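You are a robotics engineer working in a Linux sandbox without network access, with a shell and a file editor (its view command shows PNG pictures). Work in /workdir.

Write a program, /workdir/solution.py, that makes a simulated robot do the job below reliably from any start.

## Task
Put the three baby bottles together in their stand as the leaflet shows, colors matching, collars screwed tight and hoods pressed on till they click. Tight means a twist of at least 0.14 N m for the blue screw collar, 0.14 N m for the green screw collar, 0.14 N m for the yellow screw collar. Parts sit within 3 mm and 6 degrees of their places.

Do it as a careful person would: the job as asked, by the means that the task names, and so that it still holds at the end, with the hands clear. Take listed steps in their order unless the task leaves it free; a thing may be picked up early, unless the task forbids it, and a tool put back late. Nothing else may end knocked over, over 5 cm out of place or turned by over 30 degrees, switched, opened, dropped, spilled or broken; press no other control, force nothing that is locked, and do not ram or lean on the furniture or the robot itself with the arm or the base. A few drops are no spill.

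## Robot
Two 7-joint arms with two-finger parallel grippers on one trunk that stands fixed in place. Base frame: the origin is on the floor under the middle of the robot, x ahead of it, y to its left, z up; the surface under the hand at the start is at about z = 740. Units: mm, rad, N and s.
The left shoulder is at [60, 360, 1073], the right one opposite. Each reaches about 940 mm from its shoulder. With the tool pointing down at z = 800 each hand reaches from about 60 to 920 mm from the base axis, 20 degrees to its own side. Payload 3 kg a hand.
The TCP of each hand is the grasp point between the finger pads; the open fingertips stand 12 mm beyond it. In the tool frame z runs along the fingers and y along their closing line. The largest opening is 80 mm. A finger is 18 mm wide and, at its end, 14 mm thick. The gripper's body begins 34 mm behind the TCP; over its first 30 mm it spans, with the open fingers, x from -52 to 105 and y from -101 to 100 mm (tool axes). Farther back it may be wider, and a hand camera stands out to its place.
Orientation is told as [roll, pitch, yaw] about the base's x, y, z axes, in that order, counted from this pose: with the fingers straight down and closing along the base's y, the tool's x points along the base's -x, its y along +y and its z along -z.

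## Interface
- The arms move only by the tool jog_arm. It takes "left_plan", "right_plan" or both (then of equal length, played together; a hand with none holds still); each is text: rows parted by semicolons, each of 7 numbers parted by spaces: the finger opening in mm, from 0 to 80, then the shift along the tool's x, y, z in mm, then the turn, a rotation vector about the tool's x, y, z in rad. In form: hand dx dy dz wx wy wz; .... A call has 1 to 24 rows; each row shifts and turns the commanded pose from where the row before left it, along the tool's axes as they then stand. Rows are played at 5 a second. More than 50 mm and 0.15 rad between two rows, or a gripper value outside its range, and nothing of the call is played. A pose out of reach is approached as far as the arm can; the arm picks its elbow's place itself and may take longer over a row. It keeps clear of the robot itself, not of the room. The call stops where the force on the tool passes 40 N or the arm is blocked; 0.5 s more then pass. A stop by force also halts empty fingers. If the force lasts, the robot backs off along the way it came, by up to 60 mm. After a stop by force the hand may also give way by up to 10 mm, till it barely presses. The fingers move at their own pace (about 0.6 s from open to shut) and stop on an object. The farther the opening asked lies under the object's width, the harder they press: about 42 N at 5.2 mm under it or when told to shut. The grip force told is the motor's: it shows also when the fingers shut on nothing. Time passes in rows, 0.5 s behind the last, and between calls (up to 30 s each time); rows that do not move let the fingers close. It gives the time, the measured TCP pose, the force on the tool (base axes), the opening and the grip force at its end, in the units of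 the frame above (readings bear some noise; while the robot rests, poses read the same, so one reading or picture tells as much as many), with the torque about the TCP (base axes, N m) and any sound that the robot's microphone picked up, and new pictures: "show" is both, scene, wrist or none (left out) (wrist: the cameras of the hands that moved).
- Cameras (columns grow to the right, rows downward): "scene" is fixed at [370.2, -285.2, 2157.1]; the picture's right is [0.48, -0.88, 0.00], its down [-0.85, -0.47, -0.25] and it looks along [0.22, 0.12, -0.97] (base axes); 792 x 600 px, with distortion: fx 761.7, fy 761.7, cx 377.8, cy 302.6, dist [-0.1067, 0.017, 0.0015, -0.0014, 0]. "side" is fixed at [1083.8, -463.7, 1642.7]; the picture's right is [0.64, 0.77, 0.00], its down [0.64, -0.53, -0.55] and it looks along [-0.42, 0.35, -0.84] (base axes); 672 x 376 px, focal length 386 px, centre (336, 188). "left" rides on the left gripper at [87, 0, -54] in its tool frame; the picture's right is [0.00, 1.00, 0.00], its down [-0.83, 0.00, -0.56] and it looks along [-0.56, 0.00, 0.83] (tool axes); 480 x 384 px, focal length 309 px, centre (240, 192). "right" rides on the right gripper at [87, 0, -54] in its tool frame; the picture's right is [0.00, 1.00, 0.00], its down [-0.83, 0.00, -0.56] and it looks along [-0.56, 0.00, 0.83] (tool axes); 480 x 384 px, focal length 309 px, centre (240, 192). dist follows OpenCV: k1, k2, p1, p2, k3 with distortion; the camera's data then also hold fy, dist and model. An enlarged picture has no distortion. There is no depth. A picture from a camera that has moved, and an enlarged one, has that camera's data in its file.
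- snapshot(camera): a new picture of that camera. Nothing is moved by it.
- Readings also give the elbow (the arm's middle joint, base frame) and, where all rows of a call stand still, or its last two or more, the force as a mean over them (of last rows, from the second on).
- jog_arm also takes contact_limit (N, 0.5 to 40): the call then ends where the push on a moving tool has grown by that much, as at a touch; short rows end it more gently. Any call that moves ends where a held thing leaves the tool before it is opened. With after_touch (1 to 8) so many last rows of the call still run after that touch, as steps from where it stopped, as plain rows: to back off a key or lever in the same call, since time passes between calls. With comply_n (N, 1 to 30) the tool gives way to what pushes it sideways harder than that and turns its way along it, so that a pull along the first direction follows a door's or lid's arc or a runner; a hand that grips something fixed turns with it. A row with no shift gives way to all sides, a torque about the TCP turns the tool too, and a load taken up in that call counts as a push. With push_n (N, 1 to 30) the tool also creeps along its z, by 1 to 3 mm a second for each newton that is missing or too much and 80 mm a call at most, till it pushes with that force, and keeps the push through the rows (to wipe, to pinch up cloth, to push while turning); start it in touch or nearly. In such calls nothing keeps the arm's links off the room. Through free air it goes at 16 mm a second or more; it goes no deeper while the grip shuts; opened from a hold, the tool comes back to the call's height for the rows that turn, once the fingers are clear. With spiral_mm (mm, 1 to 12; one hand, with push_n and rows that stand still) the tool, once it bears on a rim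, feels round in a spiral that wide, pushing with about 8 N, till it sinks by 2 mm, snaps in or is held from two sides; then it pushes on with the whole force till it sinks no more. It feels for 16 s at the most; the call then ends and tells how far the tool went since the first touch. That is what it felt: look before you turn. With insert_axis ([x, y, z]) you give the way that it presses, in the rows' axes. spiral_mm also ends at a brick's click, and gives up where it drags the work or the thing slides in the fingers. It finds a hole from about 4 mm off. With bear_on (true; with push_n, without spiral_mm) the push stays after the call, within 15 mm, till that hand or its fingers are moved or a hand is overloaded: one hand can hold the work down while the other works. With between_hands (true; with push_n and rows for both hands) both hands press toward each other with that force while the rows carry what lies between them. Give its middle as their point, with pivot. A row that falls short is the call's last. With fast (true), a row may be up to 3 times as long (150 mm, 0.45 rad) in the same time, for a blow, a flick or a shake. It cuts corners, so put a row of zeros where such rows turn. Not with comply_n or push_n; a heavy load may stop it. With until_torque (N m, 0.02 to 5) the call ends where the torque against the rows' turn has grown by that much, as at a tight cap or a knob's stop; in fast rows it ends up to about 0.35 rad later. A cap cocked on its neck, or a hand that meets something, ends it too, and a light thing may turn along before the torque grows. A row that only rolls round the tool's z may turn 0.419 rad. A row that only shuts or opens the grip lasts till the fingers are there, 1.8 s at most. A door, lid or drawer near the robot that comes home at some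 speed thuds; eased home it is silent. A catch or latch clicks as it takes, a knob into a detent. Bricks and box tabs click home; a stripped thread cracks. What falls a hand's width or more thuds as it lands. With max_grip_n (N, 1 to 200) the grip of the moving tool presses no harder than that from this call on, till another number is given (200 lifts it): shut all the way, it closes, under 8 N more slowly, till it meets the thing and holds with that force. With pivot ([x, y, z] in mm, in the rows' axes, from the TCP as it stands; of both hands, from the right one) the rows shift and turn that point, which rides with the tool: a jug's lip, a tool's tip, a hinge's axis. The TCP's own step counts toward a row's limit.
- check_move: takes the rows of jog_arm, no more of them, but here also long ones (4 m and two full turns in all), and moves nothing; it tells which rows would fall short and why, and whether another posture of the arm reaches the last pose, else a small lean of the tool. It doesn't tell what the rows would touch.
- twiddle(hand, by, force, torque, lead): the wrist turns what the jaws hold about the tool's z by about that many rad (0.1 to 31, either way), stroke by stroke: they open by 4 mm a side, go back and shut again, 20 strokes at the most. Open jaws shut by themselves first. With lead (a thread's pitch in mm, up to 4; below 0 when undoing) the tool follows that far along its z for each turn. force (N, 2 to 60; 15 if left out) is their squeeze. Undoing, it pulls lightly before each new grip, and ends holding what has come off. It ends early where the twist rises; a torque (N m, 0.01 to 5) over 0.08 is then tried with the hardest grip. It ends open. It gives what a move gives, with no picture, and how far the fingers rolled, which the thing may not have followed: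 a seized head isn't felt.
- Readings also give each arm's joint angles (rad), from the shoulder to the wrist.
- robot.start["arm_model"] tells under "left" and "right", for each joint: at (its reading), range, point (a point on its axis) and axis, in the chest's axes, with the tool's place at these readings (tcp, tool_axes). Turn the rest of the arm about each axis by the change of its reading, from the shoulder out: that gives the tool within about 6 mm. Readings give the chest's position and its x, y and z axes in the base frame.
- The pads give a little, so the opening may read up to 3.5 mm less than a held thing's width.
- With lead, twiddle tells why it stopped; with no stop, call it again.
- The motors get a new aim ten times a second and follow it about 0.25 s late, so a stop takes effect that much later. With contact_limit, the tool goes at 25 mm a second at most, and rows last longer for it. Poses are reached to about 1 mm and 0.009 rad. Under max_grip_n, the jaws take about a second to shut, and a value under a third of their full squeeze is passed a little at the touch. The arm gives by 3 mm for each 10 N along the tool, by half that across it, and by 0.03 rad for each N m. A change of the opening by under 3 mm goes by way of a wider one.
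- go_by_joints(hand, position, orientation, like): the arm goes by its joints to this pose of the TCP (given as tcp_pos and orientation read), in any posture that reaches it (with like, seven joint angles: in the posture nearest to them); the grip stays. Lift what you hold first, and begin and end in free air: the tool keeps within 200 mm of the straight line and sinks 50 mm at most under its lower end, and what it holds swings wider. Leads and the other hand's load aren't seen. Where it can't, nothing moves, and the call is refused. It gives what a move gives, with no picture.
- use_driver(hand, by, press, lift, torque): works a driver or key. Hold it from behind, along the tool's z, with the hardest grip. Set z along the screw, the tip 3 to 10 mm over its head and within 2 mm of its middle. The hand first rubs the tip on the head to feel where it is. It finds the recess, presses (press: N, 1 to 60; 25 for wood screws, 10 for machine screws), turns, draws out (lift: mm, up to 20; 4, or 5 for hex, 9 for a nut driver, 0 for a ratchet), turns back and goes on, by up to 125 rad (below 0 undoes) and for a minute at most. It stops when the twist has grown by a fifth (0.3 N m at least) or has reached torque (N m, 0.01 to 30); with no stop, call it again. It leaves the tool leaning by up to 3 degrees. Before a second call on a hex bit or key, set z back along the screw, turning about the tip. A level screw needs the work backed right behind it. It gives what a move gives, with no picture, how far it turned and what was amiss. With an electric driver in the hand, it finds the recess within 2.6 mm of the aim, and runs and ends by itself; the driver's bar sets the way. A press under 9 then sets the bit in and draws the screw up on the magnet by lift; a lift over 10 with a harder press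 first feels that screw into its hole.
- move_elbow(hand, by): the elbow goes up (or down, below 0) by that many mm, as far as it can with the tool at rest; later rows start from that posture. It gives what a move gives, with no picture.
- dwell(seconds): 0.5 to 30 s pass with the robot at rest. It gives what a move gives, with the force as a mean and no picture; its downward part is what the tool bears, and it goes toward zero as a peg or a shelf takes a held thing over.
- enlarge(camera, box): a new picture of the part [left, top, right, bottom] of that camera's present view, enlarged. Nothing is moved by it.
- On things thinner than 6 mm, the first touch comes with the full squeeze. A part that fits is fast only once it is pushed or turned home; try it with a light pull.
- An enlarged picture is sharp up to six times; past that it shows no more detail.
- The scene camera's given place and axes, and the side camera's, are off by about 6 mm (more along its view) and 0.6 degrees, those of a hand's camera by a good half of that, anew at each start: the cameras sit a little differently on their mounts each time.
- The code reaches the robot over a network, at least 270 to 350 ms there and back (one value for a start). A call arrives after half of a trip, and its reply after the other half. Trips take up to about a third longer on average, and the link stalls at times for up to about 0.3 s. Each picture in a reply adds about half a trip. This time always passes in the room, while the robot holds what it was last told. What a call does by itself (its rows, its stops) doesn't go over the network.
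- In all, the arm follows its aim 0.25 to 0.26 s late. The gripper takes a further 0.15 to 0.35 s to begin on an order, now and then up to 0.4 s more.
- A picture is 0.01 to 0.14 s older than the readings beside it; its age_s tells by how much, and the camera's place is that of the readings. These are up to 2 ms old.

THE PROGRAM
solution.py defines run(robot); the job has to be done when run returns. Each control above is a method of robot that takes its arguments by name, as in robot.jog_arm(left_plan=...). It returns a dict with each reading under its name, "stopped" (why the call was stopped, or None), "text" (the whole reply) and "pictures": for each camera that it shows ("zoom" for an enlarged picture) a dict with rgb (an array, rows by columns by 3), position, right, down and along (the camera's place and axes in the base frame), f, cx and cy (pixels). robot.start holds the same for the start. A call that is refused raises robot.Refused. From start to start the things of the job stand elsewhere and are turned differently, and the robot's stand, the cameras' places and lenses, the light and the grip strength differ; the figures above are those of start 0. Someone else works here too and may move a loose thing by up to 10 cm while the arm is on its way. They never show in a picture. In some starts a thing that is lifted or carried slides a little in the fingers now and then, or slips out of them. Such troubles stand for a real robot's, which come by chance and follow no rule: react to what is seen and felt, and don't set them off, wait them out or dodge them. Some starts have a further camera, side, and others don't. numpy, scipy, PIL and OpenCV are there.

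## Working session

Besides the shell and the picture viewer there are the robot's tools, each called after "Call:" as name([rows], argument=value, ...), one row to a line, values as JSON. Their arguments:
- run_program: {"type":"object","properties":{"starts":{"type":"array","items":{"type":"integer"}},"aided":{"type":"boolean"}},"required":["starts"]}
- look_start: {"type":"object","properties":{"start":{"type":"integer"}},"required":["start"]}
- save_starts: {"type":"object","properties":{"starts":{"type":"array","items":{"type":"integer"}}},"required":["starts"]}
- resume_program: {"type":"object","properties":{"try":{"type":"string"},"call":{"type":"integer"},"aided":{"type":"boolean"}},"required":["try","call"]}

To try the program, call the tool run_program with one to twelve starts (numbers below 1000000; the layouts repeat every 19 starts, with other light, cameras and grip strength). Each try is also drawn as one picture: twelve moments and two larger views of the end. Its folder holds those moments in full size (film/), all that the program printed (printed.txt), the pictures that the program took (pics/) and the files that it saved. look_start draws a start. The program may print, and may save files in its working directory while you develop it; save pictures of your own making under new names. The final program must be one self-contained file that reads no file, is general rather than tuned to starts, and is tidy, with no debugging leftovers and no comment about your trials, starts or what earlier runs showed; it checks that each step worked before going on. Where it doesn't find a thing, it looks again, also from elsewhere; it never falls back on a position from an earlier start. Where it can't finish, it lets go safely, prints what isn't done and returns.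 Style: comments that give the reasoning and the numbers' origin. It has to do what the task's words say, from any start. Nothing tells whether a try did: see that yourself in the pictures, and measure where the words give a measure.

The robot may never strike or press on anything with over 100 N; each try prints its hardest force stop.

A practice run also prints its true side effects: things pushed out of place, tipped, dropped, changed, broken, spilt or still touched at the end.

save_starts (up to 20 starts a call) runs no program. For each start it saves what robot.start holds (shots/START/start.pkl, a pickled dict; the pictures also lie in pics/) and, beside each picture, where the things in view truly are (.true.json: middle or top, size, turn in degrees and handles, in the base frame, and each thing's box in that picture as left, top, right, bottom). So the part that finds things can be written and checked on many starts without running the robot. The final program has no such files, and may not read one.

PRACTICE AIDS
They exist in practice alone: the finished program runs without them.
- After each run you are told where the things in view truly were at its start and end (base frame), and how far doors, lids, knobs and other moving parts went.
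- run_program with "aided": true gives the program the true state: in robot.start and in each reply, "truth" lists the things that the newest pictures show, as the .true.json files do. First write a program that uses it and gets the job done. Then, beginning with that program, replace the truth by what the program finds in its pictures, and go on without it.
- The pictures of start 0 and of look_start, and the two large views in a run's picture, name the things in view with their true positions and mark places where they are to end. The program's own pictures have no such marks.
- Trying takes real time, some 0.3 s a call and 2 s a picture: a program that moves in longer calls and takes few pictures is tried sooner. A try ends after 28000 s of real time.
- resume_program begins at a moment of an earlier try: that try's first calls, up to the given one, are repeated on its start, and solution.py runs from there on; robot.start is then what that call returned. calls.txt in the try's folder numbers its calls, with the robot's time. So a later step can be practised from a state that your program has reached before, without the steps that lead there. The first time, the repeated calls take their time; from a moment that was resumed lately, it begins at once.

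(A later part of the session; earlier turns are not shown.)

```bash
cd /workdir; cat src/50_table.py; cat dev/hook.py dev/build.sh dev/v.sh dev/lg.py dev/sub.py
```

```text
# --------------------------------------------------------------------------
# What is where
# --------------------------------------------------------------------------

RING_PITCH = 76.0
WANTED = [(kind, colour) for kind in ("ring", "bottle", "collar", "hood") for colour in COLOURS]
WANTED += [("nipple", "amber")] * 3


class Table:
    """The loose parts, the stand with what has been put on it, and the leaflet."""

    def __init__(self, things, leaflet):
        self.leaflet = leaflet
        self.loose = [thing for thing in things if thing.kind != "ring"]
        # The rings are moulded in a row, so they are set exactly on their common line.
        rings = [thing for thing in things if thing.kind == "ring"]
        first, last = max(itertools.combinations(rings, 2), key=lambda pair: gap(pair[0].foot, pair[1].foot))
        middle, line = np.mean([ring.foot for ring in rings], axis=0), unit(last.foot - first.foot)
        rings.sort(key=lambda ring: ring.foot @ line)
        self.stacks = {ring.colour: [replace(ring, foot=middle + (k - 1) * RING_PITCH * line)]
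                       for k, ring in enumerate(rings)}
        # Whatever lies between the things that stand on the table is table too.
        self.top = cv2.convexHull(np.float32([thing.foot[:2] for thing in self.loose + self.base()]))

    @property
    def rings(self):
        return [stack[0] for stack in self.stacks.values()]

    @property
    def mounted(self):
        return [thing for stack in self.stacks.values() for thing in stack]

    def base(self, rings=None):
        first, middle, last = (ring.foot for ring in rings or self.rings)
        line = unit(last - first)
        return [Thing("base", "white", middle * [1, 1, 0] + TABLE * UP + u * line + v * np.cross(UP, line))
                for u in np.linspace(-98, 98, 6) for v in (-21, 21)]

    def obstacles(self, without=(), filled=False):
        """What is in the hand's way now or, if `filled`, once the three bottles are finished."""
        things = self.loose + self.mounted + self.base()
        if filled:
            things = [thing for thing in things if thing.kind != "bottle"]
            things += [self.seated("hood", colour) for colour in self.stacks]
        return Obstacles([thing for thing in things if thing not in without], self.leaflet)

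    def seated(self, kind, colour):
        """A part where it is to go: in the ring, or on the bottle once that stands there."""
        under = self.stacks[colour][:2][-1]
        return Thing(kind, "amber" if kind == "nipple" else colour,
                     np.array([*under.foot[:2], TABLE + HANDLING[kind].seat]))

    def move_stand(self, shift, angle):
        middle = self.rings[1].foot
        for thing in self.mounted:
            thing.foot = thing.moved([*shift[:2], 0], angle * UP, middle).foot

    def notice(self, view):
        """Bring the loose parts up to date with a picture; gives those that it shows for sure."""
        sure = []
        for thing in self.loose:
            if view.shows(view.project(thing.at(thing.shape.coloured_middle))):
                seen, share = settle(view, thing)
                if share > 0.5 and share * overlap(view, seen) > 0.4:
                    thing.foot = seen.foot
                    sure.append(thing)
        for kind, colour in {(thing.kind, thing.colour) for thing in self.loose if thing not in sure}:
            for seen, score in detect(view, kind, colour):
                unsure = [thing for thing in self.loose if (thing.kind, thing.colour) == (kind, colour)
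                          and thing not in sure]
                thing = min(unsure, key=lambda thing: gap(thing.foot, seen.foot), default=None)
                if thing and score > 0.55 and self.could_stand(thing, seen, view):
                    thing.foot, thing.axis = seen.foot, seen.axis
                    sure.append(thing)
        return sure

    def could_stand(self, thing, seen, view):
        """A place is not believed if something else stands there or the leaflet's pictures are in the line of sight."""
        if self.leaflet and self.leaflet.hides(view, seen.at(seen.shape.coloured_middle)):
            return False
        return all(gap(seen.foot, other.foot) > 28 for other in self.loose + self.rings if other is not thing)

    def follow_stand(self, view):
        """Fit the stand, by its rings and bands, to a picture; tells whether it is there."""
        marks = [thing for stack in self.stacks.values() for thing in stack[:2]]

        def attempt(shift, angle):
            middle = self.rings[1].foot
            x, shares = fit(lambda x: [(view, mark.moved([*shift + x[:2], 0], (angle + x[2]) * UP, middle))
                                       for mark in marks], [15, 15, 0.15], (8, 4, 2))
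            # It takes two colours to tell how it is turned.
            by_colour = sorted(sum(share for share, mark in zip(shares, marks) if mark.colour == colour)
                               for colour in COLOURS)
            return by_colour[1], shift + x[:2], angle + x[2]

        best = attempt(np.zeros(2), 0.0)
        if best[0] < 0.4:
            best = max([best] + [attempt(*guess) for guess in self.stand_guesses(view)], key=lambda result: result[0])
        if best[0] >= 0.4:
            self.move_stand(*best[1:])
        return best[0] >= 0.4

    def stand_guesses(self, view):
        """Shifts and turns that put two rings onto two patches of their colours."""
        middle = self.rings[1].foot
        spots = {ring: [view.on_level(pixel, ring.top - 8) for pixel in blobs(view, ring.colour)] for ring in self.rings}
        for one, other in itertools.combinations(self.rings, 2):
            for a, b in itertools.product(spots[one], spots[other]):
                if a is None or b is None or abs(gap(a, b) - gap(one.foot, other.foot)) > 20:
                    continue
                was, now = other.foot - one.foot, b - a
                angle = wrap(np.arctan2(now[1], now[0]) - np.arctan2(was[1], was[0]))
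                shift = (a + b) / 2 - middle - turn(angle * UP) @ ((one.foot + other.foot) / 2 - middle)
                # With a bottle in the ring, only the near side of either shows.
                for depth in (0, 20):
                    yield shift[:2] + depth * unit(((a + b) / 2 - view.position)[:2]), angle

    def inspect(self, view, colour):
        """Measure one bottle in the stand and the part on top of it; gives that part as seen, or None."""
        stack = self.stacks[colour]
        bottle, top = stack[1], stack[-1]
        top = replace(top, foot=np.array([*bottle.foot[:2], top.foot[2]]))
        if len(stack) == 2:
            seen, share = settle(view, bottle, (4, 2, 1.5))
            shift, found = seen.foot - bottle.foot, share > 0.3
        else:
            def model(x):
                return [(view, bottle.moved([*x[:2], 0])), (view, top.moved([*x[:2] + x[2:4], x[4]], [*x[5:], 0]))]

            x, shares = fit(model, [5, 5, 0.7, 0.7, 5, 0.1, 0.1], (5, 3, 1.5))
            seen, shift, found = model(x)[1][1], np.array([*x[:2], 0]), min(shares) > 0.3
        if not found:
            return None
        for thing in stack[1:]:
            thing.foot = np.array([*(bottle.foot + shift)[:2], thing.foot[2]]) if thing is not bottle else thing.foot
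        bottle.foot = bottle.foot + shift
        return seen


def take_stock(views, leaflet):
    """The wanted things that the pictures show, each where the pictures agree best."""
    sightings = [(thing, score) for view in views for kind, colour in dict.fromkeys(WANTED)
                 for thing, score in detect(view, kind, colour)
                 if not (leaflet and leaflet.hides(view, thing.at(thing.shape.coloured_middle)))]

    def support(thing):
        return sum(score - 0.4 for other, score in sightings
                   if (other.kind, other.colour) == (thing.kind, thing.colour) and gap(other.foot, thing.foot) < 20)

    things, missing = [], list(WANTED)
    for thing, score in sorted(sightings, key=lambda sighting: -support(sighting[0]) - sighting[1]):
        if ((thing.kind, thing.colour) in missing and support(thing) > 0.12
                and all(gap(thing.foot, other.foot) > 30 for other in things)):
            missing.remove((thing.kind, thing.colour))
            things.append(thing)
    return things, missing


def camera_error(views, things):
    """How a hand's camera really sits on its mount: the error for which each thing is in one place in all views."""
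    pairs = []
    for view in views:
        for index, thing in enumerate(things):
            if gap(view.position, thing.foot) < 330 and view.shows(view.project(thing.foot), 20):
                seen, share = settle(view, thing, (8, 4, 2))
                # The hood's pale flanks make it the least exact mark.
                if share * overlap(view, seen) > 0.55 and thing.kind != "hood":
                    pairs.append((view, index))
    indices = [index for _, index in pairs]
    marks = sorted({index for index in indices if indices.count(index) > 1})
    pairs = [(view, index, 6 + 2 * marks.index(index)) for view, index in pairs if index in marks]
    # The task gives the mount's error as about 3.5 mm and 0.35 degrees.
    x, _ = fit(lambda x: [(view.corrected(x[:6]), things[index].moved([*x[k:k + 2], 0])) for view, index, k in pairs],
               [3.5] * 3 + [0.006] * 3 + [10] * 2 * len(marks), (8, 4, 2, 1.5))
    return x[:6]


# ---------------- dev hook (never in the final program)
import pickle as _pk, time as _tm, traceback as _tb, sys as _sys
class _Spy:
    def __init__(s, robot):
        s.r=robot; s.start=robot.start; s.Refused=robot.Refused; s.log=[s.pack('start',{},robot.start)]; s.n=0; s.seen={}; s.tr(robot.start,False)
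    def pack(s,name,kw,r):
        r=dict(r); r['pictures']={c:{**p,'rgb':cv2.imencode('.png',p['rgb'])[1]} for c,p in r.get('pictures',{}).items()}
        return name,kw,r
    def tr(s,r,pr=True):
        out=[]
        for t in r.get('truth') or []:
            n=t['name']; v=np.array([*t['centre'],t['tilt']]); old=s.seen.setdefault(n,[])
            near=min(old,key=lambda o:np.abs(o-v).max(),default=None)
            if near is None or np.abs(near-v).max()>1.5:
                if near is not None: out.append(f"{n.replace('baby ','').replace('screw ','').replace('bottle h','h').replace('bottle n','n')} {[int(c) for c in t['centre']]} t{t['tilt']:.0f}"+(f" y{t['yaw']:.0f}" if 'stand' in n else ''))
                if 'nipple' in n: old.append(v)
                else: old[:]=[v]
        if out and pr: print('   T:',' | '.join(out))
    def __getattr__(s,name):
        def call(**kw):
            r=getattr(s.r,name)(**kw); s.n+=1; s.log.append(s.pack(name,kw,r))
            if name=='jog_arm':
                for h in ('left','right'):
                    if h+'_plan' not in kw: continue
                    extra=[l for l in r['text'].split('\n') if not l.startswith(('left_','right_','chest','clock','left joints allow','right joints allow')) and l!=r['stopped']]
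                    o={k:v for k,v in kw.items() if 'plan' not in k}
                    print(f"#{s.n} t={r['clock']} {_sys._getframe(2).f_code.co_name}/{_sys._getframe(3).f_code.co_name} {h[0]} n={kw[h+'_plan'].count(';')+1} {o or ''} p={r[h+'_tcp_pos']} o={r[h+'_orientation']} F={r[h+'_contact_force']} Tz={r[h+'_torque'][2]} w={r[h+'_width']}",('STOP '+r['stopped'][:110]) if r['stopped'] else '',extra or '')
            else: print(f"#{s.n} {name} {kw}")
            s.tr(r)
            return r
        return call
_run=run
def run(robot):
    spy=_Spy(robot); t0=_tm.process_time()
    try: _run(spy)
    except Exception: _tb.print_exc(file=_sys.stdout)
    finally:
        _pk.dump(spy.log,open('log.pkl','wb')); print('calls',spy.n,'cpu',round(_tm.process_time()-t0))
#!/bin/bash
# build.sh        -> dev build with spy ; build.sh final -> plain
cd /workdir; cat src/*.py > solution.py
if [ "$1" != final ]; then cat dev/hook.py "$@" >> solution.py; fi
python3 -m py_compile solution.py && wc -l solution.py
#!/bin/bash
# v.sh RUN from to : compact view of printed.txt between call numbers
awk -v a=${2:-0} -v b=${3:-99999} '/^#/{n=substr($1,2)+0} n>=a&&n<=b' /workdir/runs/$(printf %03d $((10#$1)))_*/printed.txt | grep -v snapshot | sed "s/{'contact_limit': \([0-9]*\)}/cl\1/; s/'//g; s/, /,/g; s/stopped in row \([0-9]*\) ([a-z]* hand): the/r\1/; s/; the commanded pose.*//; s/ on the tool changed by as much as was asked//; s/ \+$//; s/  */ /g" | tr '\n' '~' | sed 's/~ T:/ |/g' | tr '~' '\n' | cut -c1-${4:-220}
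import sys; sys.path.insert(0,'/workdir/dev')
from load import *
import numpy as np,cv2
from scipy.spatial.transform import Rotation as Rot
np.set_printoptions(precision=2,suppress=True,linewidth=200)
def getlog(n):
    L=pickle.load(open(glob.glob(f'/workdir/runs/{int(n):03d}_*')[0]+'/log.pkl','rb'))
    for _,_,r in L:
        for p in r['pictures'].values(): p['rgb']=cv2.imdecode(p['rgb'],1)
    return L
class Replay:
    """feeds the recorded replies; stops where the calls differ in kind"""
    class End(Exception): pass
    class Refused(Exception): pass
    def __init__(s,L,upto=1e9): s.L=L; s.start=L[0][2]; s.n=0; s.upto=upto
    def __getattr__(s,name):
        def call(**kw):
            s.n+=1
            if s.n>=len(s.L) or s.n>s.upto or s.L[s.n][0]!=name or set(kw)!=set(s.L[s.n][1]): raise Replay.End(s.n)
            return s.L[s.n][2]
        return call
def overlay(S,v,th,reach=3,size=380,gain=1.3):
    p,n,q,N=S.find_edges(v,th,reach); c,_=S.contour(v,th); c=v.project(th.place(c))
    lo=c.min(0)-12; sz=(c.max(0)-lo+12).max(); k=size/sz
    im=cv2.warpAffine(np.uint8(v.rgb[...,::-1]),np.array([[k,0,-k*lo[0]],[0,k,-k*lo[1]]]),(size,size),flags=cv2.INTER_CUBIC)
    im=np.uint8(np.clip(im*gain,0,255))
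    for a in c: cv2.circle(im,tuple(np.int32((a-lo)*k+.5)),1,(0,0,255),-1)
    for a in q: cv2.circle(im,tuple(np.int32((a-lo)*k+.5)),1,(255,255,255),-1)
    return im
def grid(ims,cols):
    while len(ims)%cols: ims.append(np.zeros_like(ims[0]))
    cv2.imwrite('/workdir/dev/sheet.png',np.vstack([np.hstack(ims[i:i+cols]) for i in range(0,len(ims),cols)]))
def sub(p,*pairs):
    p='/workdir/src/'+p; s=open(p).read()
    for a,b in zip(pairs[::2],pairs[1::2]):
        assert s.count(a)==1,(p,a,s.count(a)); s=s.replace(a,b)
    open(p,'w').write(s)
```

```bash
cd /workdir; cat src/60_job.py
```

```text
# --------------------------------------------------------------------------
# The job
# --------------------------------------------------------------------------

CARRY_GRIP = 25       # N; the parts weigh a few tenths of a newton
THREAD = 4 * np.pi    # two turns from resting on the neck to its seat
PITCH = 3.0
TIGHT = 0.24          # N m; the 0.14 asked for, and four times the torque reading's noise
HIGH = TABLE + 290    # a height from which a hand's camera sees the table's whole depth


def placing(held, foot, yaw):
    """The pose, at this yaw, that stands the held thing upright on `foot`."""
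    level = Pose.tilted(np.zeros(3), yaw)
    pose = replace(level, lean=Rotation.from_matrix(turn_between(level.axes @ held.axis, UP)).as_rotvec())
    return pose.shifted(foot - pose.axes @ held.foot)


def slid(held, x):
    return held.moved(x[:3], [x[3], x[4], 0], np.zeros(3))


class Job:
    def __init__(self, robot):
        self.robot = robot
        self.arms = [Arm(robot, "left"), Arm(robot, "right")]
        self.table = None
        self.done = []

    # ---- getting about

    def obstacles(self):
        return self.table.obstacles() if self.table else Obstacles([], None)

    def park(self, arm):
        """Beside the table's front corner, clear of the other arm and of the scene camera's view."""
        rest = Pose.tilted([420, 520 * arm.sign, HIGH], 0.0)
        if np.linalg.norm(arm.pose.position - rest.position) > 10:
            arm.move(route(arm, rest, self.obstacles()))

    def go(self, arm, pose, opening=None):
        """Only one arm works over the table at a time."""
        for other in self.arms:
            if other is not arm:
                self.park(other)
        arm.move(route(arm, pose, self.obstacles()), opening)

    def lookouts(self):
        """Arms and poses for looking over the table: first straight ahead, then from other sides."""
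        for x, y, yaw in ((540, 420, 0), (540, 130, 0)):
            for arm in self.arms:
                yield arm, Pose.tilted([x, y * arm.sign, HIGH], yaw * arm.sign)
        for arm in self.arms:
            for x, y, yaw in ((600, 620, 0.3), (720, 400, -1.2), (700, 100, 1.2), (480, 270, 0), (700, 60, -1.2)):
                yield arm, Pose.tilted([x, y * arm.sign, HIGH], yaw * arm.sign)

    def fixed_view(self, camera):
        view = View(self.robot.snapshot(camera=camera)["pictures"][camera])
        view.sort_colours(view.table_colour())
        return view

    # ---- finding things

    def survey(self):
        """Find everything, and learn how the hands' cameras sit on their mounts."""
        for arm in self.arms:
            self.park(arm)
        overview = [self.fixed_view(camera) for camera in ("scene", "side") if camera in self.robot.start["pictures"]]
        views = {arm: [] for arm in self.arms}
        for count, (arm, pose) in enumerate(self.lookouts(), 1):
            self.go(arm, pose, 80)
            views[arm].append(arm.look())
            if count >= 4:
                near = [view for own in views.values() for view in own]
                leaflet = find_leaflet(near + overview)
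                things, missing = take_stock(near, leaflet)
                if not missing:
                    break
        else:
            raise Trouble("not found: " + ", ".join(f"{colour} {kind}" for kind, colour in missing))
        self.table = Table(things, leaflet)
        for arm in self.arms[::-1]:
            self.calibrate(arm, views[arm])

    def calibrate(self, arm, views):
        """Look at one thing from three sides: a camera that sits off shows it in three places."""
        marks = [thing for thing in self.table.loose + self.table.rings if thing.kind in ("ring", "collar", "nipple")]
        mark = min(marks, key=lambda thing: gap(thing.foot, [640, 200 * arm.sign]) + 60 * (thing.kind == "nipple"))
        for swing in (-1.3, 0, 1.3):
            # Just over the bottles, and 40 mm short of the mark to have it in the picture's middle.
            yaw = arm.bearing(mark.foot) + swing
            self.go(arm, Pose.tilted([*mark.foot[:2] - 40 * np.array([np.cos(yaw), np.sin(yaw)]), TABLE + 150], yaw))
            views.append(arm.look())
        arm.camera_error = camera_error(views, self.table.loose + self.table.rings)
        for view in views:
            self.table.notice(view.corrected(arm.camera_error))

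    def search(self, thing):
        """Look for a loose part that isn't where it was: from above that place, then all over the table."""
        nearest = min(self.arms, key=lambda arm: gap(arm.shoulder, thing.foot))
        over = Pose.tilted([min(thing.foot[0] - 110, 700), thing.foot[1], HIGH - 30], 0.0)
        for arm, pose in [(nearest, over), *self.lookouts()]:
            self.go(arm, pose)
            if thing in self.table.notice(arm.look()):
                return
        raise Trouble(f"the {thing} is nowhere to be seen")

    def see_stand(self, arm):
        """Take a picture and fit the stand to it; if it isn't there, look for it from higher up."""
        view = arm.look()
        if self.table.follow_stand(view):
            return view
        x, y, _ = self.table.rings[1].foot
        for back, aside in ((130, 0), (200, 100), (200, -100)):
            self.go(arm, Pose.tilted([x - back, y + aside, HIGH], 0.0))
            view = arm.look()
            if self.table.follow_stand(view):
                return view
        raise Trouble("the stand is nowhere to be seen")

    # ---- taking and putting down

    def pick(self, arm, part, tilts=(0.0,)):
        """Take a loose part and lift it."""
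        opening = HANDLING[part.kind].width + SPARE_OPENING
        plan = best_grip(arm, part, self.table.obstacles([part]), tilts)
        if not plan:
            raise Trouble(f"the {arm.side} hand can't get at the {part}")
        pose, _, tilt = plan
        self.go(arm, pose.shifted(HOVER * UP), opening)
        if part not in self.table.notice(arm.look()):
            self.search(part)
            raise Trouble(f"the {part} was not where it had been")
        grip = grip_pose(part, pose.yaw, tilt)
        if (gap(grip.position, pose.position) > 20 or not reaches(arm, grip, LEAST_RESERVE - 3)
                or self.table.obstacles([part]).room(arm, grip, opening) < LEAST_ROOM - 2):
            raise Trouble(f"things have been moved around the {part}")
        self.close_on(arm, grip, part, CARRY_GRIP)
        # The fingers have centred it; while it still stands on the table, one picture tells where it is in them.
        view = arm.look()
        seen, share = settle(view, part)
        arm.held = arm.pose.take(seen if share > 0.3 else part)
        note("held", arm.held.foot.round(1), (seen.foot - part.foot).round(1), round(share, 2))
        arm.held_looks = arm.held
        arm.held_looks = slid(arm.held, self.slide(arm, view)[0])
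        self.table.loose.remove(part)
        arm.move([arm.aim.shifted(20 * UP)])

    def close_on(self, arm, grip, part, force, slack=4):
        """Come down around a part from above and shut the fingers on it."""
        if arm.descend(np.zeros(3), grip.position, 15):
            raise Trouble(f"the hand met something over the {part}")
        if abs(arm.pose.position[2] - grip.position[2]) > 1.3:
            arm.feel(arm.aim.shifted((grip.position[2] - arm.pose.position[2]) * UP), TOUCH)
        arm.grip(0, force)
        if not -slack < arm.width - HANDLING[part.kind].width < 3:
            raise Trouble(f"the fingers shut to {arm.width} mm on the {part}")

    def slide(self, arm, view):
        # The pads keep it in their middle and square to them; it can slide and swing between them.
        x, shares = fit(lambda x: [(view, arm.pose.carry(slid(arm.held_looks, x)))],
                        [4, 0.5, 6, 0.015, 0.15], (10, 5, 2.5, 1.5))
        note("grip", x.round(3).tolist(), shares.round(2))
        return x, shares[0]

    def check_grip(self, arm, view):
        """Measure how the held part lies in the fingers now; it may have slid."""
        x, share = self.slide(arm, view)
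        if share < 0.3:
            raise Trouble(f"the {arm.held} isn't seen in the fingers")
        if np.linalg.norm(x[:3]) > 2.5 or abs(x[4]) > 0.06:
            arm.held, arm.held_looks = slid(arm.held, x), slid(arm.held_looks, x)

    def lower(self, arm, foot, yaw, entry):
        """Lower the held part until it rests; gives how far over `foot` that is.

        Its way may be barred from `entry` mm over that place on; it is centred just above.
        """
        pose = placing(arm.held, foot, yaw)
        if np.linalg.norm(pose.lean - arm.aim.lean) > 0.015:
            arm.move([pose.at_height(arm.aim.position[2])])
        if not arm.descend(arm.held.foot, foot + 3 * UP, entry - 3):
            arm.feel(arm.aim.shifted(-9 * UP), TOUCH - 1, 1.5)
        return arm.pose.carry(arm.held).foot[2] - foot[2]

    def let_go(self, arm, kind):
        """Take the push off, so the hand doesn't drop when it opens; then open and rise."""
        if arm.push:
            arm.play([arm.aim.shifted(GIVE * (arm.push - 1) * UP)] * 2)
        arm.held = None
        arm.grip(HANDLING[kind].width + SPARE_OPENING)
        arm.move([arm.aim.shifted(HOVER * UP)], stride=18)

    def free_spot(self, part, held, carrier, takers, keep_clear=()):
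        """A place on the table, and the yaw, where `carrier` can stand a part for one of `takers` to take."""
        others = [thing for thing in self.table.loose if thing is not part]
        now, later = self.table.obstacles([part]), self.table.obstacles([part], filled=part.kind != "bottle")
        spots = []
        for x, y in itertools.product(range(480, 860, 14), range(-560, 561, 14)):
            foot = np.array([x, y, TABLE], float)
            nearest = min([gap(foot, thing.foot) for thing in others] + [100])
            inside = cv2.pointPolygonTest(self.table.top, (x, y), True)
            from_stand = min(gap(foot, ring.foot) for ring in [*self.table.rings, *keep_clear])
            # Two parts' radii and a finger between them make 70 mm.
            if nearest > 60 and from_stand > 80 and inside > -5:
                crowding = max(80 - nearest, 0) + 0.5 * max(125 - from_stand, 0) + max(15 - inside, 0)
                spots.append((gap(foot, part.foot) + 10 * crowding, foot))
        for _, foot in sorted(spots, key=lambda spot: spot[0]):
            there = Thing(part.kind, part.colour, foot)
            able = [arm for arm in takers if reaches(arm, grip_pose(there, 0.0), AMPLE_RESERVE + 4)]
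            if not able or gap(foot, carrier.shoulder) > 900:
                continue
            put = best_pose(carrier, [placing(held, foot, yaw) for yaw in yaws(carrier, foot)], now,
                            HANDLING[part.kind].width + SPARE_OPENING)
            if put and put[1] < 9 and any(best_grip(arm, there, later) for arm in able):
                return foot, put[0].yaw
        return None

    def set_aside(self, part, takers, keep_clear=()):
        """Stand a part where one of `takers` can take it with an upright hand, now and later."""
        plans = [(best_grip(arm, part, self.table.obstacles([part]), TILTS), arm) for arm in self.arms]
        for (pose, _, tilt), arm in sorted((plan for plan in plans if plan[0]), key=lambda plan: plan[0][1]):
            if self.free_spot(part, pose.take(part), arm, takers, keep_clear):
                self.pick(arm, part, (tilt,))
                self.put_down(arm, takers, keep_clear)
                return
        raise Trouble(f"no hand can bring the {part} to a better place")

    def put_down(self, arm, takers, keep_clear=()):
        """Stand the held part on a free spot of the table."""
        for _ in range(3):
            spot = self.free_spot(arm.pose.carry(arm.held), arm.held, arm, takers, keep_clear)
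            if not spot:
                break
            foot, yaw = spot
            self.go(arm, placing(arm.held, foot + HOVER * UP, yaw))
            view = arm.look()
            self.table.notice(view)
            self.check_grip(arm, view)
            if self.table.obstacles().room(arm, placing(arm.held, foot, yaw),
                                           HANDLING[arm.held.kind].width + SPARE_OPENING, arm.held) >= LEAST_ROOM - 2:
                if self.lower(arm, foot, yaw, 6) > 5:
                    break
                part = replace(arm.pose.carry(arm.held), axis=UP)
                part.foot[2] = TABLE
                self.table.loose.append(part)
                self.let_go(arm, part.kind)
                return
        raise Trouble(f"there is no place to put down the {arm.held}")

    # ---- making room

    def workers(self, ring, least=LEAST_RESERVE + 1):
        """The arms that easily reach over a ring with an upright hand; if none does, those that just do."""
        pose = Pose.tilted([*ring.foot[:2], TABLE + 141], 0.0)
        return ([arm for arm in self.arms if reaches(arm, pose, AMPLE_RESERVE)]
                or [arm for arm in self.arms if reaches(arm, pose, least)])

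    def takers(self, part):
        """The arms that could put a part in its place; a nipple fits on any bottle."""
        if part.kind == "nipple":
            return [arm for arm in self.arms if any(arm in self.workers(ring) for ring in self.table.rings)]
        return self.workers(self.table.stacks[part.colour][0])

    def draw_stand_near(self):
        """Screwing needs an upright hand over each ring; slide the stand as little as gives that."""
        rings, middle = self.table.rings, self.table.rings[1]
        if all(self.workers(ring, LEAST_RESERVE + 5) for ring in rings):
            return
        options = []
        for dx, dy, angle in itertools.product(range(-150, 1, 3), range(-45, 46, 9), np.arange(-0.4, 0.41, 0.08)):
            there = [ring.moved([dx, dy, 0], angle * UP, middle.foot) for ring in rings]
            # An upright hand reaches 802 mm from its shoulder where it hovers over a bottle.
            if all(min(gap(ring.foot, arm.shoulder) for arm in self.arms) < 803 - AMPLE_RESERVE for ring in there):
                cost = max(gap(a.foot, b.foot) for a, b in zip(rings, there)) + 5 * max(np.hypot(dx, dy) - 44, 0)
                options.append((cost, there, np.array([dx, dy, 0.0]), angle))
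        _, there, shift, angle = min(options, key=lambda option: option[0])
        halfway = [ring.moved(shift / 2, angle / 2 * UP, middle.foot) for ring in rings]
        swept = self.table.base(there) + self.table.base(halfway)
        for part in list(self.table.loose):
            if min(gap(part.foot, disc.foot) - disc.shape.radius for disc in swept) < part.shape.radius + 4:
                self.set_aside(part, self.arms, there)
        others = Obstacles(self.table.loose + [rings[0], rings[2]], self.table.leaflet)
        plans = [(best_grip(arm, middle, others, TILTS), arm) for arm in self.arms]
        if not any(plan for plan, _ in plans):
            raise Trouble("no hand can get at the stand")
        (pose, _, tilt), arm = min((plan for plan in plans if plan[0]), key=lambda plan: plan[0][1])
        self.go(arm, pose.shifted(HOVER * UP), HANDLING["ring"].width + SPARE_OPENING)
        self.table.notice(self.see_stand(arm))
        grip = grip_pose(middle, pose.yaw, tilt)
        if gap(grip.position, pose.position) > 10 or gap(arm.pose.position, pose.position) > 10:
            raise Trouble("the stand was not where it had been")
        self.close_on(arm, grip, middle, CARRY_GRIP)
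        start = arm.pose
        arm.feel(Pose.tilted(arm.aim.position + shift, pose.yaw + angle, tilt), 2 * TOUCH, 4)
        self.table.move_stand(arm.pose.position - start.position, arm.pose.yaw - start.yaw)
        self.let_go(arm, "ring")
        self.table.notice(self.see_stand(arm))
        if not all(self.workers(ring, LEAST_RESERVE + 5) for ring in rings):
            raise Trouble("the stand is still too far away")

    def clear_around_stand(self):
        """Bring out the parts that the hand could not get at once bottles stand in the rings."""
        for part in list(self.table.loose):
            later = self.table.obstacles([part], filled=True)
            plans = [best_grip(arm, part, later, TILTS) for arm in self.arms] if part.kind != "bottle" else [(None, 0)]
            if min((plan[1] for plan in plans if plan), default=99) > 9:
                if any(best_grip(arm, part, self.table.obstacles([part]), TILTS) for arm in self.arms):
                    self.set_aside(part, self.takers(part))

    # ---- the leaflet's steps

    def fetch(self, kind, colour):
        """Take the part for this bottle with an arm that reaches its ring; gives that arm."""
        workers = self.workers(self.table.stacks[colour][0])
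        for arm in workers:
            if arm.held:
                return arm
        for _ in range(2):
            parts = [part for part in self.table.loose if part.kind == kind and part.colour in (colour, "amber")]
            plans = [(best_grip(arm, part, self.table.obstacles([part])), arm, part) for arm in workers for part in parts]
            plans = [(plan[1] + gap(part.foot, arm.pose.position) / 500, arm, part) for plan, arm, part in plans if plan]
            if plans:
                _, arm, part = min(plans, key=lambda plan: plan[0])
                self.pick(arm, part)
                return arm
            self.set_aside(min(parts, key=lambda part: gap(part.foot, workers[0].shoulder)), workers)
        raise Trouble(f"the {kind} for the {colour} bottle can't be reached")

    def over_stack(self, arm, colour, poses, opening, rise):
        """Hover `rise` mm over the best of poses(), look, and measure the bottle; gives the pose and the picture."""
        stack = self.table.stacks[colour]
        for _ in range(3):
            plan = best_pose(arm, poses(), self.table.obstacles(stack), opening)
            if not plan:
                raise Trouble(f"the {arm.side} hand can't get at the {colour} ring")
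            self.go(arm, plan[0].shifted(rise * UP), None if arm.held else opening)
            before, hover = stack[0].foot, arm.pose
            view = self.see_stand(arm)
            if gap(before, stack[0].foot) < 15 and arm.pose is hover:
                return plan[0], view
        raise Trouble("the stand keeps moving")

    def mount(self, kind, colour):
        """Put a part in its ring or on its bottle, and see that it sits."""
        stack = self.table.stacks[colour]
        if not self.workers(stack[0]):
            self.draw_stand_near()
        arm = self.fetch(kind, colour)
        entry = max(thing.top for thing in stack) - self.table.seated(kind, colour).foot[2]

        def poses():
            foot = self.table.seated(kind, colour).foot
            return [placing(arm.held, foot, yaw) for yaw in yaws(arm, foot)]

        pose, view = self.over_stack(arm, colour, poses, HANDLING[kind].width + SPARE_OPENING, entry + 30)
        self.check_grip(arm, view)
        if kind != "bottle":
            top = stack[-1]
            seen, share = settle(view, stack[1], (4, 2, 1.5))
            note("bottle", (seen.foot - stack[1].foot).round(1), share)
            if share < 0.3:
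                raise Trouble(f"the {stack[1]} isn't seen in its ring")
            stack[1].foot = seen.foot
        part = self.table.seated(kind, colour)
        short = self.lower(arm, part.foot, pose.yaw, entry)
        note("short", round(short, 1), arm.force)
        if kind == "hood":
            self.press(arm)
        elif short > 3:
            raise Trouble(f"the {part} stopped {short:.0f} mm short of its place")
        stack.append(part)
        self.let_go(arm, kind)
        view = self.see_stand(arm)
        seen = self.table.inspect(view, colour)
        note("inspect", seen and ((seen.foot - part.foot).round(1), seen.axis.round(3)))

    def press(self, arm):
        for push in (10, 20, 30):
            arm.play([arm.aim] * 6, push_n=push)
            note("press", push, arm.pose.carry(arm.held).foot.round(1), arm.force)
            if "click" in arm.text:
                break

    def screw(self, colour):
        """Turn a collar down and tighten it.

        The bottle is loose in its ring, so only friction under it keeps it from turning along:
        about 0.012 N m for each newton that the hand pushes down. 10 N do while the thread runs
        free; tightening takes 28 N, and the bottle then slips before the thread could strip.
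        """
        stack = self.table.stacks[colour]
        collar, turned = stack[-1], 0.0
        arm = min(self.workers(stack[0]), key=lambda arm: gap(arm.shoulder, collar.foot))
        for _ in range(12):
            free_run = turned < THREAD - 1
            angle, push = (4.0, 10) if free_run else (1.6, 28)

            def poses():
                middle = arm.bearing(collar.foot) - 0.3 * arm.sign
                return [Pose.tilted(collar.at(18), middle + angle / 2)]

            pose, view = self.over_stack(arm, colour, poses, HANDLING["collar"].width + SPARE_OPENING, HOVER)
            seen = self.table.inspect(view, colour)
            note("collar", seen and ((seen.foot - collar.foot).round(1), seen.axis.round(3)))
            if not seen:
                raise Trouble(f"the {collar} isn't seen on its bottle")
            self.close_on(arm, Pose.tilted(collar.at(18), pose.yaw), collar, 200, slack=10)
            arm.play([arm.aim] * 4, push_n=push)
            start = arm.pose
            stopped = arm.play(arm.path([replace(arm.aim, yaw=arm.aim.yaw - angle)], 1, 0.3 if free_run else 0.08),
                               push_n=push, until_torque=TIGHT)
            turned += start.yaw - arm.pose.yaw
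            collar.foot[2] = TABLE + HANDLING["collar"].seat - PITCH * min(turned, THREAD) / (2 * np.pi)
            self.let_go(arm, "collar")
            if stopped and "torque" in stopped and not free_run:
                return
        raise Trouble(f"the {collar} doesn't get tight")

    # ---- all of it

    def attempt(self, step, *arguments):
        for _ in range(4):
            try:
                return step(*arguments)
            except Trouble as trouble:
                print(f"Trouble: {trouble}.")
                self.recover()
        raise Trouble("gave up")

    def recover(self):
        for arm in self.arms:
            if arm.held and arm.width < HANDLING[arm.held.kind].width / 2:
                self.fixed_view("scene")
                arm.look()
                raise Trouble("dropped")
            if arm.pose.position[2] < TABLE + 170:
                if not arm.held:
                    arm.grip(min(arm.width + SPARE_OPENING, 80))
                arm.move([arm.aim.at_height(TABLE + 170)], stride=18)

    def work(self):
        self.survey()
        self.attempt(self.draw_stand_near)
        for kind in ("bottle", "nipple", "collar", "hood"):
            for colour in self.table.stacks:
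                if kind == "bottle":
                    self.attempt(self.clear_around_stand)
                self.attempt(self.mount, kind, colour)
                if kind == "collar":
                    self.attempt(self.screw, colour)
                print(f"Done: the {kind} of the {colour} bottle.")
        for arm in self.arms:
            self.park(arm)


def note(*values):
    print("     ", *values)


def run(robot):
    try:
        Job(robot).work()
    except Trouble as trouble:
        print(f"Not finished: {trouble}.")
```

```bash
cd /workdir; dev/v.sh 16 0 260 | grep -E "^ |Done|Trouble" | head -120
```

```text
 held [-0.5 0.2 23.2] [ 0.7 -0.6 0. ] 0.75
 grip [2.127,0.214,-1.425,0.0,-0.004] [0.76]
 grip [-0.1,0.006,-0.029,0.001,-0.057] [0.76]
 held [ 1. 0.7 84. ] [0.8 0.3 0. ] 1.0
 grip [1.921,0.009,-2.734,-0.0,-0.008] [1.]
 grip [0.093,0.035,0.422,0.001,0.0] [1.]
 short 0.6 [-0.2 0.9 -0.4]
 inspect (array([0.,0.,0.]),array([0.,0.,1.]))
Done: the bottle of the blue bottle.
 held [-1. 0.6 84.5] [-0.3 0.5 0. ] 1.0
 grip [1.245,-0.021,-1.608,-0.001,-0.009] [1.]
 grip [0.064,-0.171,0.164,0.004,0.0] [0.99]
 short 0.2 [0.2 0.6 0.5]
 inspect (array([0.,0.,0.]),array([0.,0.,1.]))
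Done: the bottle of the green bottle.
 held [-1.4 -0.1 85.2] [0.5 0.5 0. ] 1.0
 grip [1.198,0.006,-1.645,0.001,-0.005] [1.]
 grip [0.082,0.086,-0.557,-0.002,-0.008] [0.98]
 short 16.2 [-0.1 -0.3 -0.8]
Trouble: the yellow bottle stopped 16 mm short of its place.
 grip [0.365,0.117,-0.52,-0.002,-0.021] [1.]
 short 14.8 [-0.6 -0.1 -0.5]
Trouble: the yellow bottle stopped 15 mm short of its place.
 grip [0.433,0.111,0.328,-0.003,-0.021] [0.99]
 short 0.8 [-0.6 0. 0.7]
 inspect (array([0.,0.,0.]),array([0.,0.,1.]))
Done: the bottle of the yellow bottle.
 held [-1.6 0.4 23.3] [0.9 1.6 0. ] 0.76
 grip [2.065,0.084,-1.183,-0.004,-0.021] [0.72]
 grip [-1.22,-0.303,1.385,-0.004,-0.024] [0.66]
 bottle [ 0. -0. 0.] 0.782608695652174
 short 0.3 [1.2 1.2 0.5]
 inspect (array([0.1,0.3,0.6]),array([ 0.007,-0.001, 1. ]))
Done: the nipple of the blue bottle.
 held [-0.5 0.3 22.8] [ 0.8 -0.5 0. ] 0.8
 grip [1.461,0.163,-1.093,0.001,0.01] [0.75]
 grip [1.392,0.031,-1.13,-0.003,-0.13] [0.56]
 bottle [ 0.3 -1.8 0. ] 0.7857142857142857
 short 3.1 [0.2 0.3 0. ]
Trouble: the nipple stopped 3 mm short of its place.
 grip [-2.178,-0.259,2.218,0.001,0.089] [0.7]
 bottle [ 0. -0. 0.] 0.7833333333333333
 short -0.3 [ 0.4 -0.5 1.3]
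 inspect (array([-0.1, 0.1,-0.7]),array([-0.002, 0.002, 1. ]))
Done: the nipple of the green bottle.
 held [-1.1 0.4 22.7] [1.5 1.9 0. ] 0.78
 grip [1.751,-0.055,-0.908,-0.001,-0.005] [0.79]
 grip [-0.109,-0.109,0.002,0.006,-0.009] [0.67]
 bottle [ 0.2 -0.1 0. ] 0.746268656716418
 short -0.5 [ 0.4 -0.5 -0.3]
 inspect (array([-0.1, 0. , 0.5]),array([0.002,0.003,1. ]))
Done: the nipple of the yellow bottle.
 held [-0.9 -0.4 15.5] [-0.6 -0.8 0. ] 0.77
 grip [1.059,0.367,-1.036,-0.003,0.004] [0.78]
 grip [-1.154,0.143,0.966,-0.001,-0.022] [0.94]
 bottle [-0.3 -0.4 0. ] 0.8135593220338984
 short 0.2 [ 0.5 0.6 -0.2]
 inspect (array([-0.1, 0.1, 0.2]),array([-0.007, 0.022, 1. ]))
Trouble: the stand keeps moving.
Trouble: the stand keeps moving.
Trouble: the stand keeps moving.
Trouble: the stand keeps moving.
```

```bash
cd /workdir; dev/v.sh 16 215 262; ls runs/016_start13; cat dev/truth.txt | head -40
```

```text
#215 t=414.2 move/go l n=15 p=[573.1,21.0,1030.3] o=[-0.003,-0.004,-0.002] F=[-0.8,-0.2,0.0] Tz=-0.01 w=61.6
#217 t=418.0 move/go l n=12 p=[706.6,93.4,935.6] o=[0.002,0.007,1.307] F=[1.4,0.0,-0.6] Tz=0.01 w=61.6
#219 t=422.6 move/go l n=15 p=[574.8,21.8,1030.2] o=[-0.005,-0.002,-0.002] F=[-0.3,0.2,-0.3] Tz=0.0 w=61.6
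#221 t=426.4 move/go l n=12 p=[704.2,94.5,936.0] o=[0.0,0.005,1.305] F=[-0.3,0.2,-0.8] Tz=0.02 w=61.6
#223 t=430.9 move/go l n=15 p=[574.1,18.1,1030.2] o=[0.002,0.004,-0.004] F=[-0.5,0.7,0.6] Tz=0.03 w=61.6
Trouble: the stand keeps moving.
#225 t=434.7 move/go l n=12 p=[706.6,94.4,936.5] o=[-0.002,0.006,1.304] F=[0.4,0.4,-0.3] Tz=-0.02 w=61.6
#227 t=439.3 move/go l n=15 p=[575.8,20.1,1030.6] o=[0.0,0.0,-0.002] F=[0.2,0.7,0.3] Tz=0.01 w=61.6
#229 t=443.2 move/go l n=12 p=[705.2,95.1,938.0] o=[0.004,0.003,1.306] F=[0.3,0.2,1.3] Tz=-0.02 w=61.6
#231 t=447.7 move/go l n=15 p=[573.9,20.1,1031.0] o=[-0.002,-0.001,-0.002] F=[-0.5,-0.5,0.1] Tz=-0.02 w=61.6
#233 t=451.6 move/go l n=12 p=[704.9,95.5,936.9] o=[0.004,0.0,1.309] F=[0.1,0.3,0.1] Tz=-0.02 w=61.6
#235 t=456.1 move/go l n=15 p=[574.2,19.0,1029.1] o=[0.0,0.002,0.002] F=[-0.3,-0.2,0.1] Tz=0.01 w=61.6
Trouble: the stand keeps moving.
#237 t=459.9 move/go l n=12 p=[706.6,93.6,937.7] o=[0.0,0.005,1.309] F=[0.6,0.1,0.0] Tz=-0.01 w=61.6
#239 t=464.5 move/go l n=15 p=[574.0,21.8,1028.6] o=[-0.002,-0.002,-0.003] F=[0.4,-0.4,0.6] Tz=0.0 w=61.6
#241 t=468.3 move/go l n=12 p=[705.8,95.8,937.2] o=[0.002,0.004,1.307] F=[-0.5,0.2,0.0] Tz=-0.02 w=61.6
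#243 t=472.9 move/go l n=15 p=[575.2,19.8,1029.7] o=[-0.003,0.002,0.0] F=[0.4,0.5,-0.2] Tz=-0.04 w=61.6
#245 t=476.8 move/go l n=12 p=[705.7,94.2,936.1] o=[0.003,0.003,1.304] F=[-0.5,0.7,-0.1] Tz=-0.01 w=61.6
#247 t=481.4 move/go l n=15 p=[575.7,18.8,1031.4] o=[-0.002,0.002,-0.002] F=[-0.1,0.1,-0.3] Tz=-0.01 w=61.6
Trouble: the stand keeps moving.
#249 t=485.2 move/go l n=12 p=[707.1,93.6,938.9] o=[0.005,0.006,1.304] F=[-0.4,-0.1,0.4] Tz=0.02 w=61.6
#251 t=489.8 move/go l n=15 p=[575.6,18.4,1028.3] o=[0.0,0.002,-0.001] F=[0.5,-0.4,0.3] Tz=0.02 w=61.6
#253 t=493.6 move/go l n=12 p=[705.9,95.1,936.1] o=[0.002,0.004,1.305] F=[0.1,0.6,0.1] Tz=-0.02 w=61.6
#255 t=498.3 move/go l n=15 p=[575.3,20.3,1030.5] o=[-0.005,0.005,-0.003] F=[-0.1,-0.2,0.9] Tz=0.0 w=61.6
#257 t=502.2 move/go l n=12 p=[706.3,95.1,937.4] o=[0.0,0.005,1.306] F=[0.8,-0.2,0.9] Tz=0.01 w=61.6
#259 t=506.8 move/go l n=15 p=[575.7,19.1,1028.6] o=[0.0,0.003,0.002] F=[0.7,0.1,-0.2] Tz=0.01 w=61.6
Trouble: the stand keeps moving.
Not finished: gave up.
calls 260 cpu 29
calls.txt
film
film.png
log.pkl
pics
printed.txt
solution.py
0 ['scene', 'right', 'left', 'side'] [545.6, 244.4, 1026.6] [548.5, -233.3, 1033.9] [-0.1, 0.0, 1073.2] [ 370.2 -285.2 2157.1] [0.0, 0.0, 0.0]
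    baby bottle stand [819.0, 38.0, 754.0] [236.0, 84.0, 28.0] -87.0 0 [740.0, 768.0]
    blue baby bottle [684.0, 11.0, 794.0] [49.0, 49.0, 108.0] 75.0 0 [740.0, 848.0]
    blue bottle hood [698.0, 362.0, 762.0] [49.0, 49.0, 44.0] 64.0 0 [740.0, 784.0]
    blue screw collar [845.0, -378.0, 748.0] [48.0, 48.0, 16.0] 158.0 0 [740.0, 756.0]
    bottle nipple [617.0, -72.0, 761.0] [34.0, 34.0, 42.0] -179.0 0 [740.0, 782.0]
    bottle nipple [715.0, -59.0, 761.0] [34.0, 34.0, 42.0] -53.0 0 [740.0, 782.0]
    bottle nipple [771.0, 361.0, 761.0] [34.0, 34.0, 42.0] 119.0 0 [740.0, 782.0]
    green baby bottle [649.0, -361.0, 794.0] [49.0, 49.0, 108.0] 85.0 0 [740.0, 848.0]
    green bottle hood [849.0, -460.0, 762.0] [49.0, 49.0, 44.0] -156.0 0 [740.0, 784.0]
    green screw collar [610.0, -2.0, 748.0] [48.0, 48.0, 16.0] 77.0 0 [740.0, 756.0]
    yellow baby bottle [846.0, -256.0, 794.0] [49.0, 49.0, 108.0] 40.0 0 [740.0, 848.0]
    yellow bottle hood [709.0, 195.0, 762.0] [49.0, 49.0, 44.0] 107.0 0 [740.0, 784.0]
    yellow screw collar [740.0, -291.0, 748.0] [48.0, 48.0, 16.0] 5.0 0 [740.0, 756.0]
1 ['scene', 'right', 'left', 'side'] [522.0, 217.9, 1011.4] [478.4, -210.2, 1081.7] [0.1, -0.2, 1072.9] [ 506.7 -211.2 1808.5] [0.0, 0.0, 0.0]
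    baby bottle stand [698.0, -123.0, 754.0] [236.0, 84.0, 28.0] -89.0 0 [740.0, 768.0]
    blue baby bottle [588.0, -111.0, 794.0] [49.0, 49.0, 108.0] -167.0 0 [740.0, 848.0]
    blue bottle hood [650.0, 347.0, 762.0] [49.0, 49.0, 44.0] -50.0 0 [740.0, 784.0]
    blue screw collar [593.0, -353.0, 748.0] [48.0, 48.0, 16.0] 143.0 0 [740.0, 756.0]
    bottle nipple [601.0, 41.0, 761.0] [34.0, 34.0, 42.0] 58.0 0 [740.0, 782.0]
    bottle nipple [611.0, -188.0, 761.0] [34.0, 34.0, 42.0] 147.0 0 [740.0, 782.0]
    bottle nipple [778.0, -32.0, 761.0] [34.0, 34.0, 42.0] -165.0 0 [740.0, 782.0]
    green baby bottle [811.0, -176.0, 794.0] [49.0, 49.0, 108.0] -81.0 0 [740.0, 848.0]
    green bottle hood [581.0, -268.0, 762.0] [49.0, 49.0, 44.0] 172.0 0 [740.0, 784.0]
    green screw collar [811.0, 196.0, 748.0] [48.0, 48.0, 16.0] 15.0 0 [740.0, 756.0]
    yellow baby bottle [734.0, -469.0, 794.0] [49.0, 49.0, 108.0] 36.0 0 [740.0, 848.0]
    yellow bottle hood [561.0, 162.0, 762.0] [49.0, 49.0, 44.0] -49.0 0 [740.0, 784.0]
    yellow screw collar [784.0, -351.0, 748.0] [48.0, 48.0, 16.0] 96.0 0 [740.0, 756.0]
2 ['scene', 'right', 'left', 'side'] [507.8, 188.7, 1033.0] [557.5, -275.1, 979.6] [0.1, -0.2, 1073.1] [ 554.3 -263.7 1741.9] [0.0, 0.0, -0.002]
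    baby bottle stand [755.0, -34.0, 754.0] [236.0, 84.0, 28.0] -94.0 0 [740.0, 768.0]
    blue baby bottle [760.0, 300.0, 794.0] [49.0, 49.0, 108.0] -9.0 0 [740.0, 848.0]
    blue bottle hood [677.0, 313.0, 762.0] [49.0, 49.0, 44.0] 156.0 0 [740.0, 784.0]
    blue screw collar [659.0, -310.0, 748.0] [48.0, 48.0, 16.0] -39.0 0 [740.0, 756.0]
    bottle nipple [601.0, 93.0, 761.0] [34.0, 34.0, 42.0] -111.0 0 [740.0, 782.0]
    bottle nipple [685.0, 404.0, 761.0] [34.0, 34.0, 42.0] -3.0 0 [740.0, 782.0]
    bottle nipple [854.0, -25.0, 761.0] [34.0, 34.0, 42.0] -45.0 0 [740.0, 782.0]
    green baby bottle [813.0, -238.0, 794.0] [49.0, 49.0, 108.0] -145.0 0 [740.0, 848.0]
    green bottle hood [619.0, -190.0, 762.0] [49.0, 49.0, 44.0] -68.0 0 [740.0, 784.0]
    green screw collar [614.0, 205.0, 748.0] [48.0, 48.0, 16.0] -106.0 0 [740.0, 756.0]
    yellow baby bottle [759.0, -332.0, 794.0] [49.0, 49.0, 108.0] -1.0 0 [740.0, 848.0]
```

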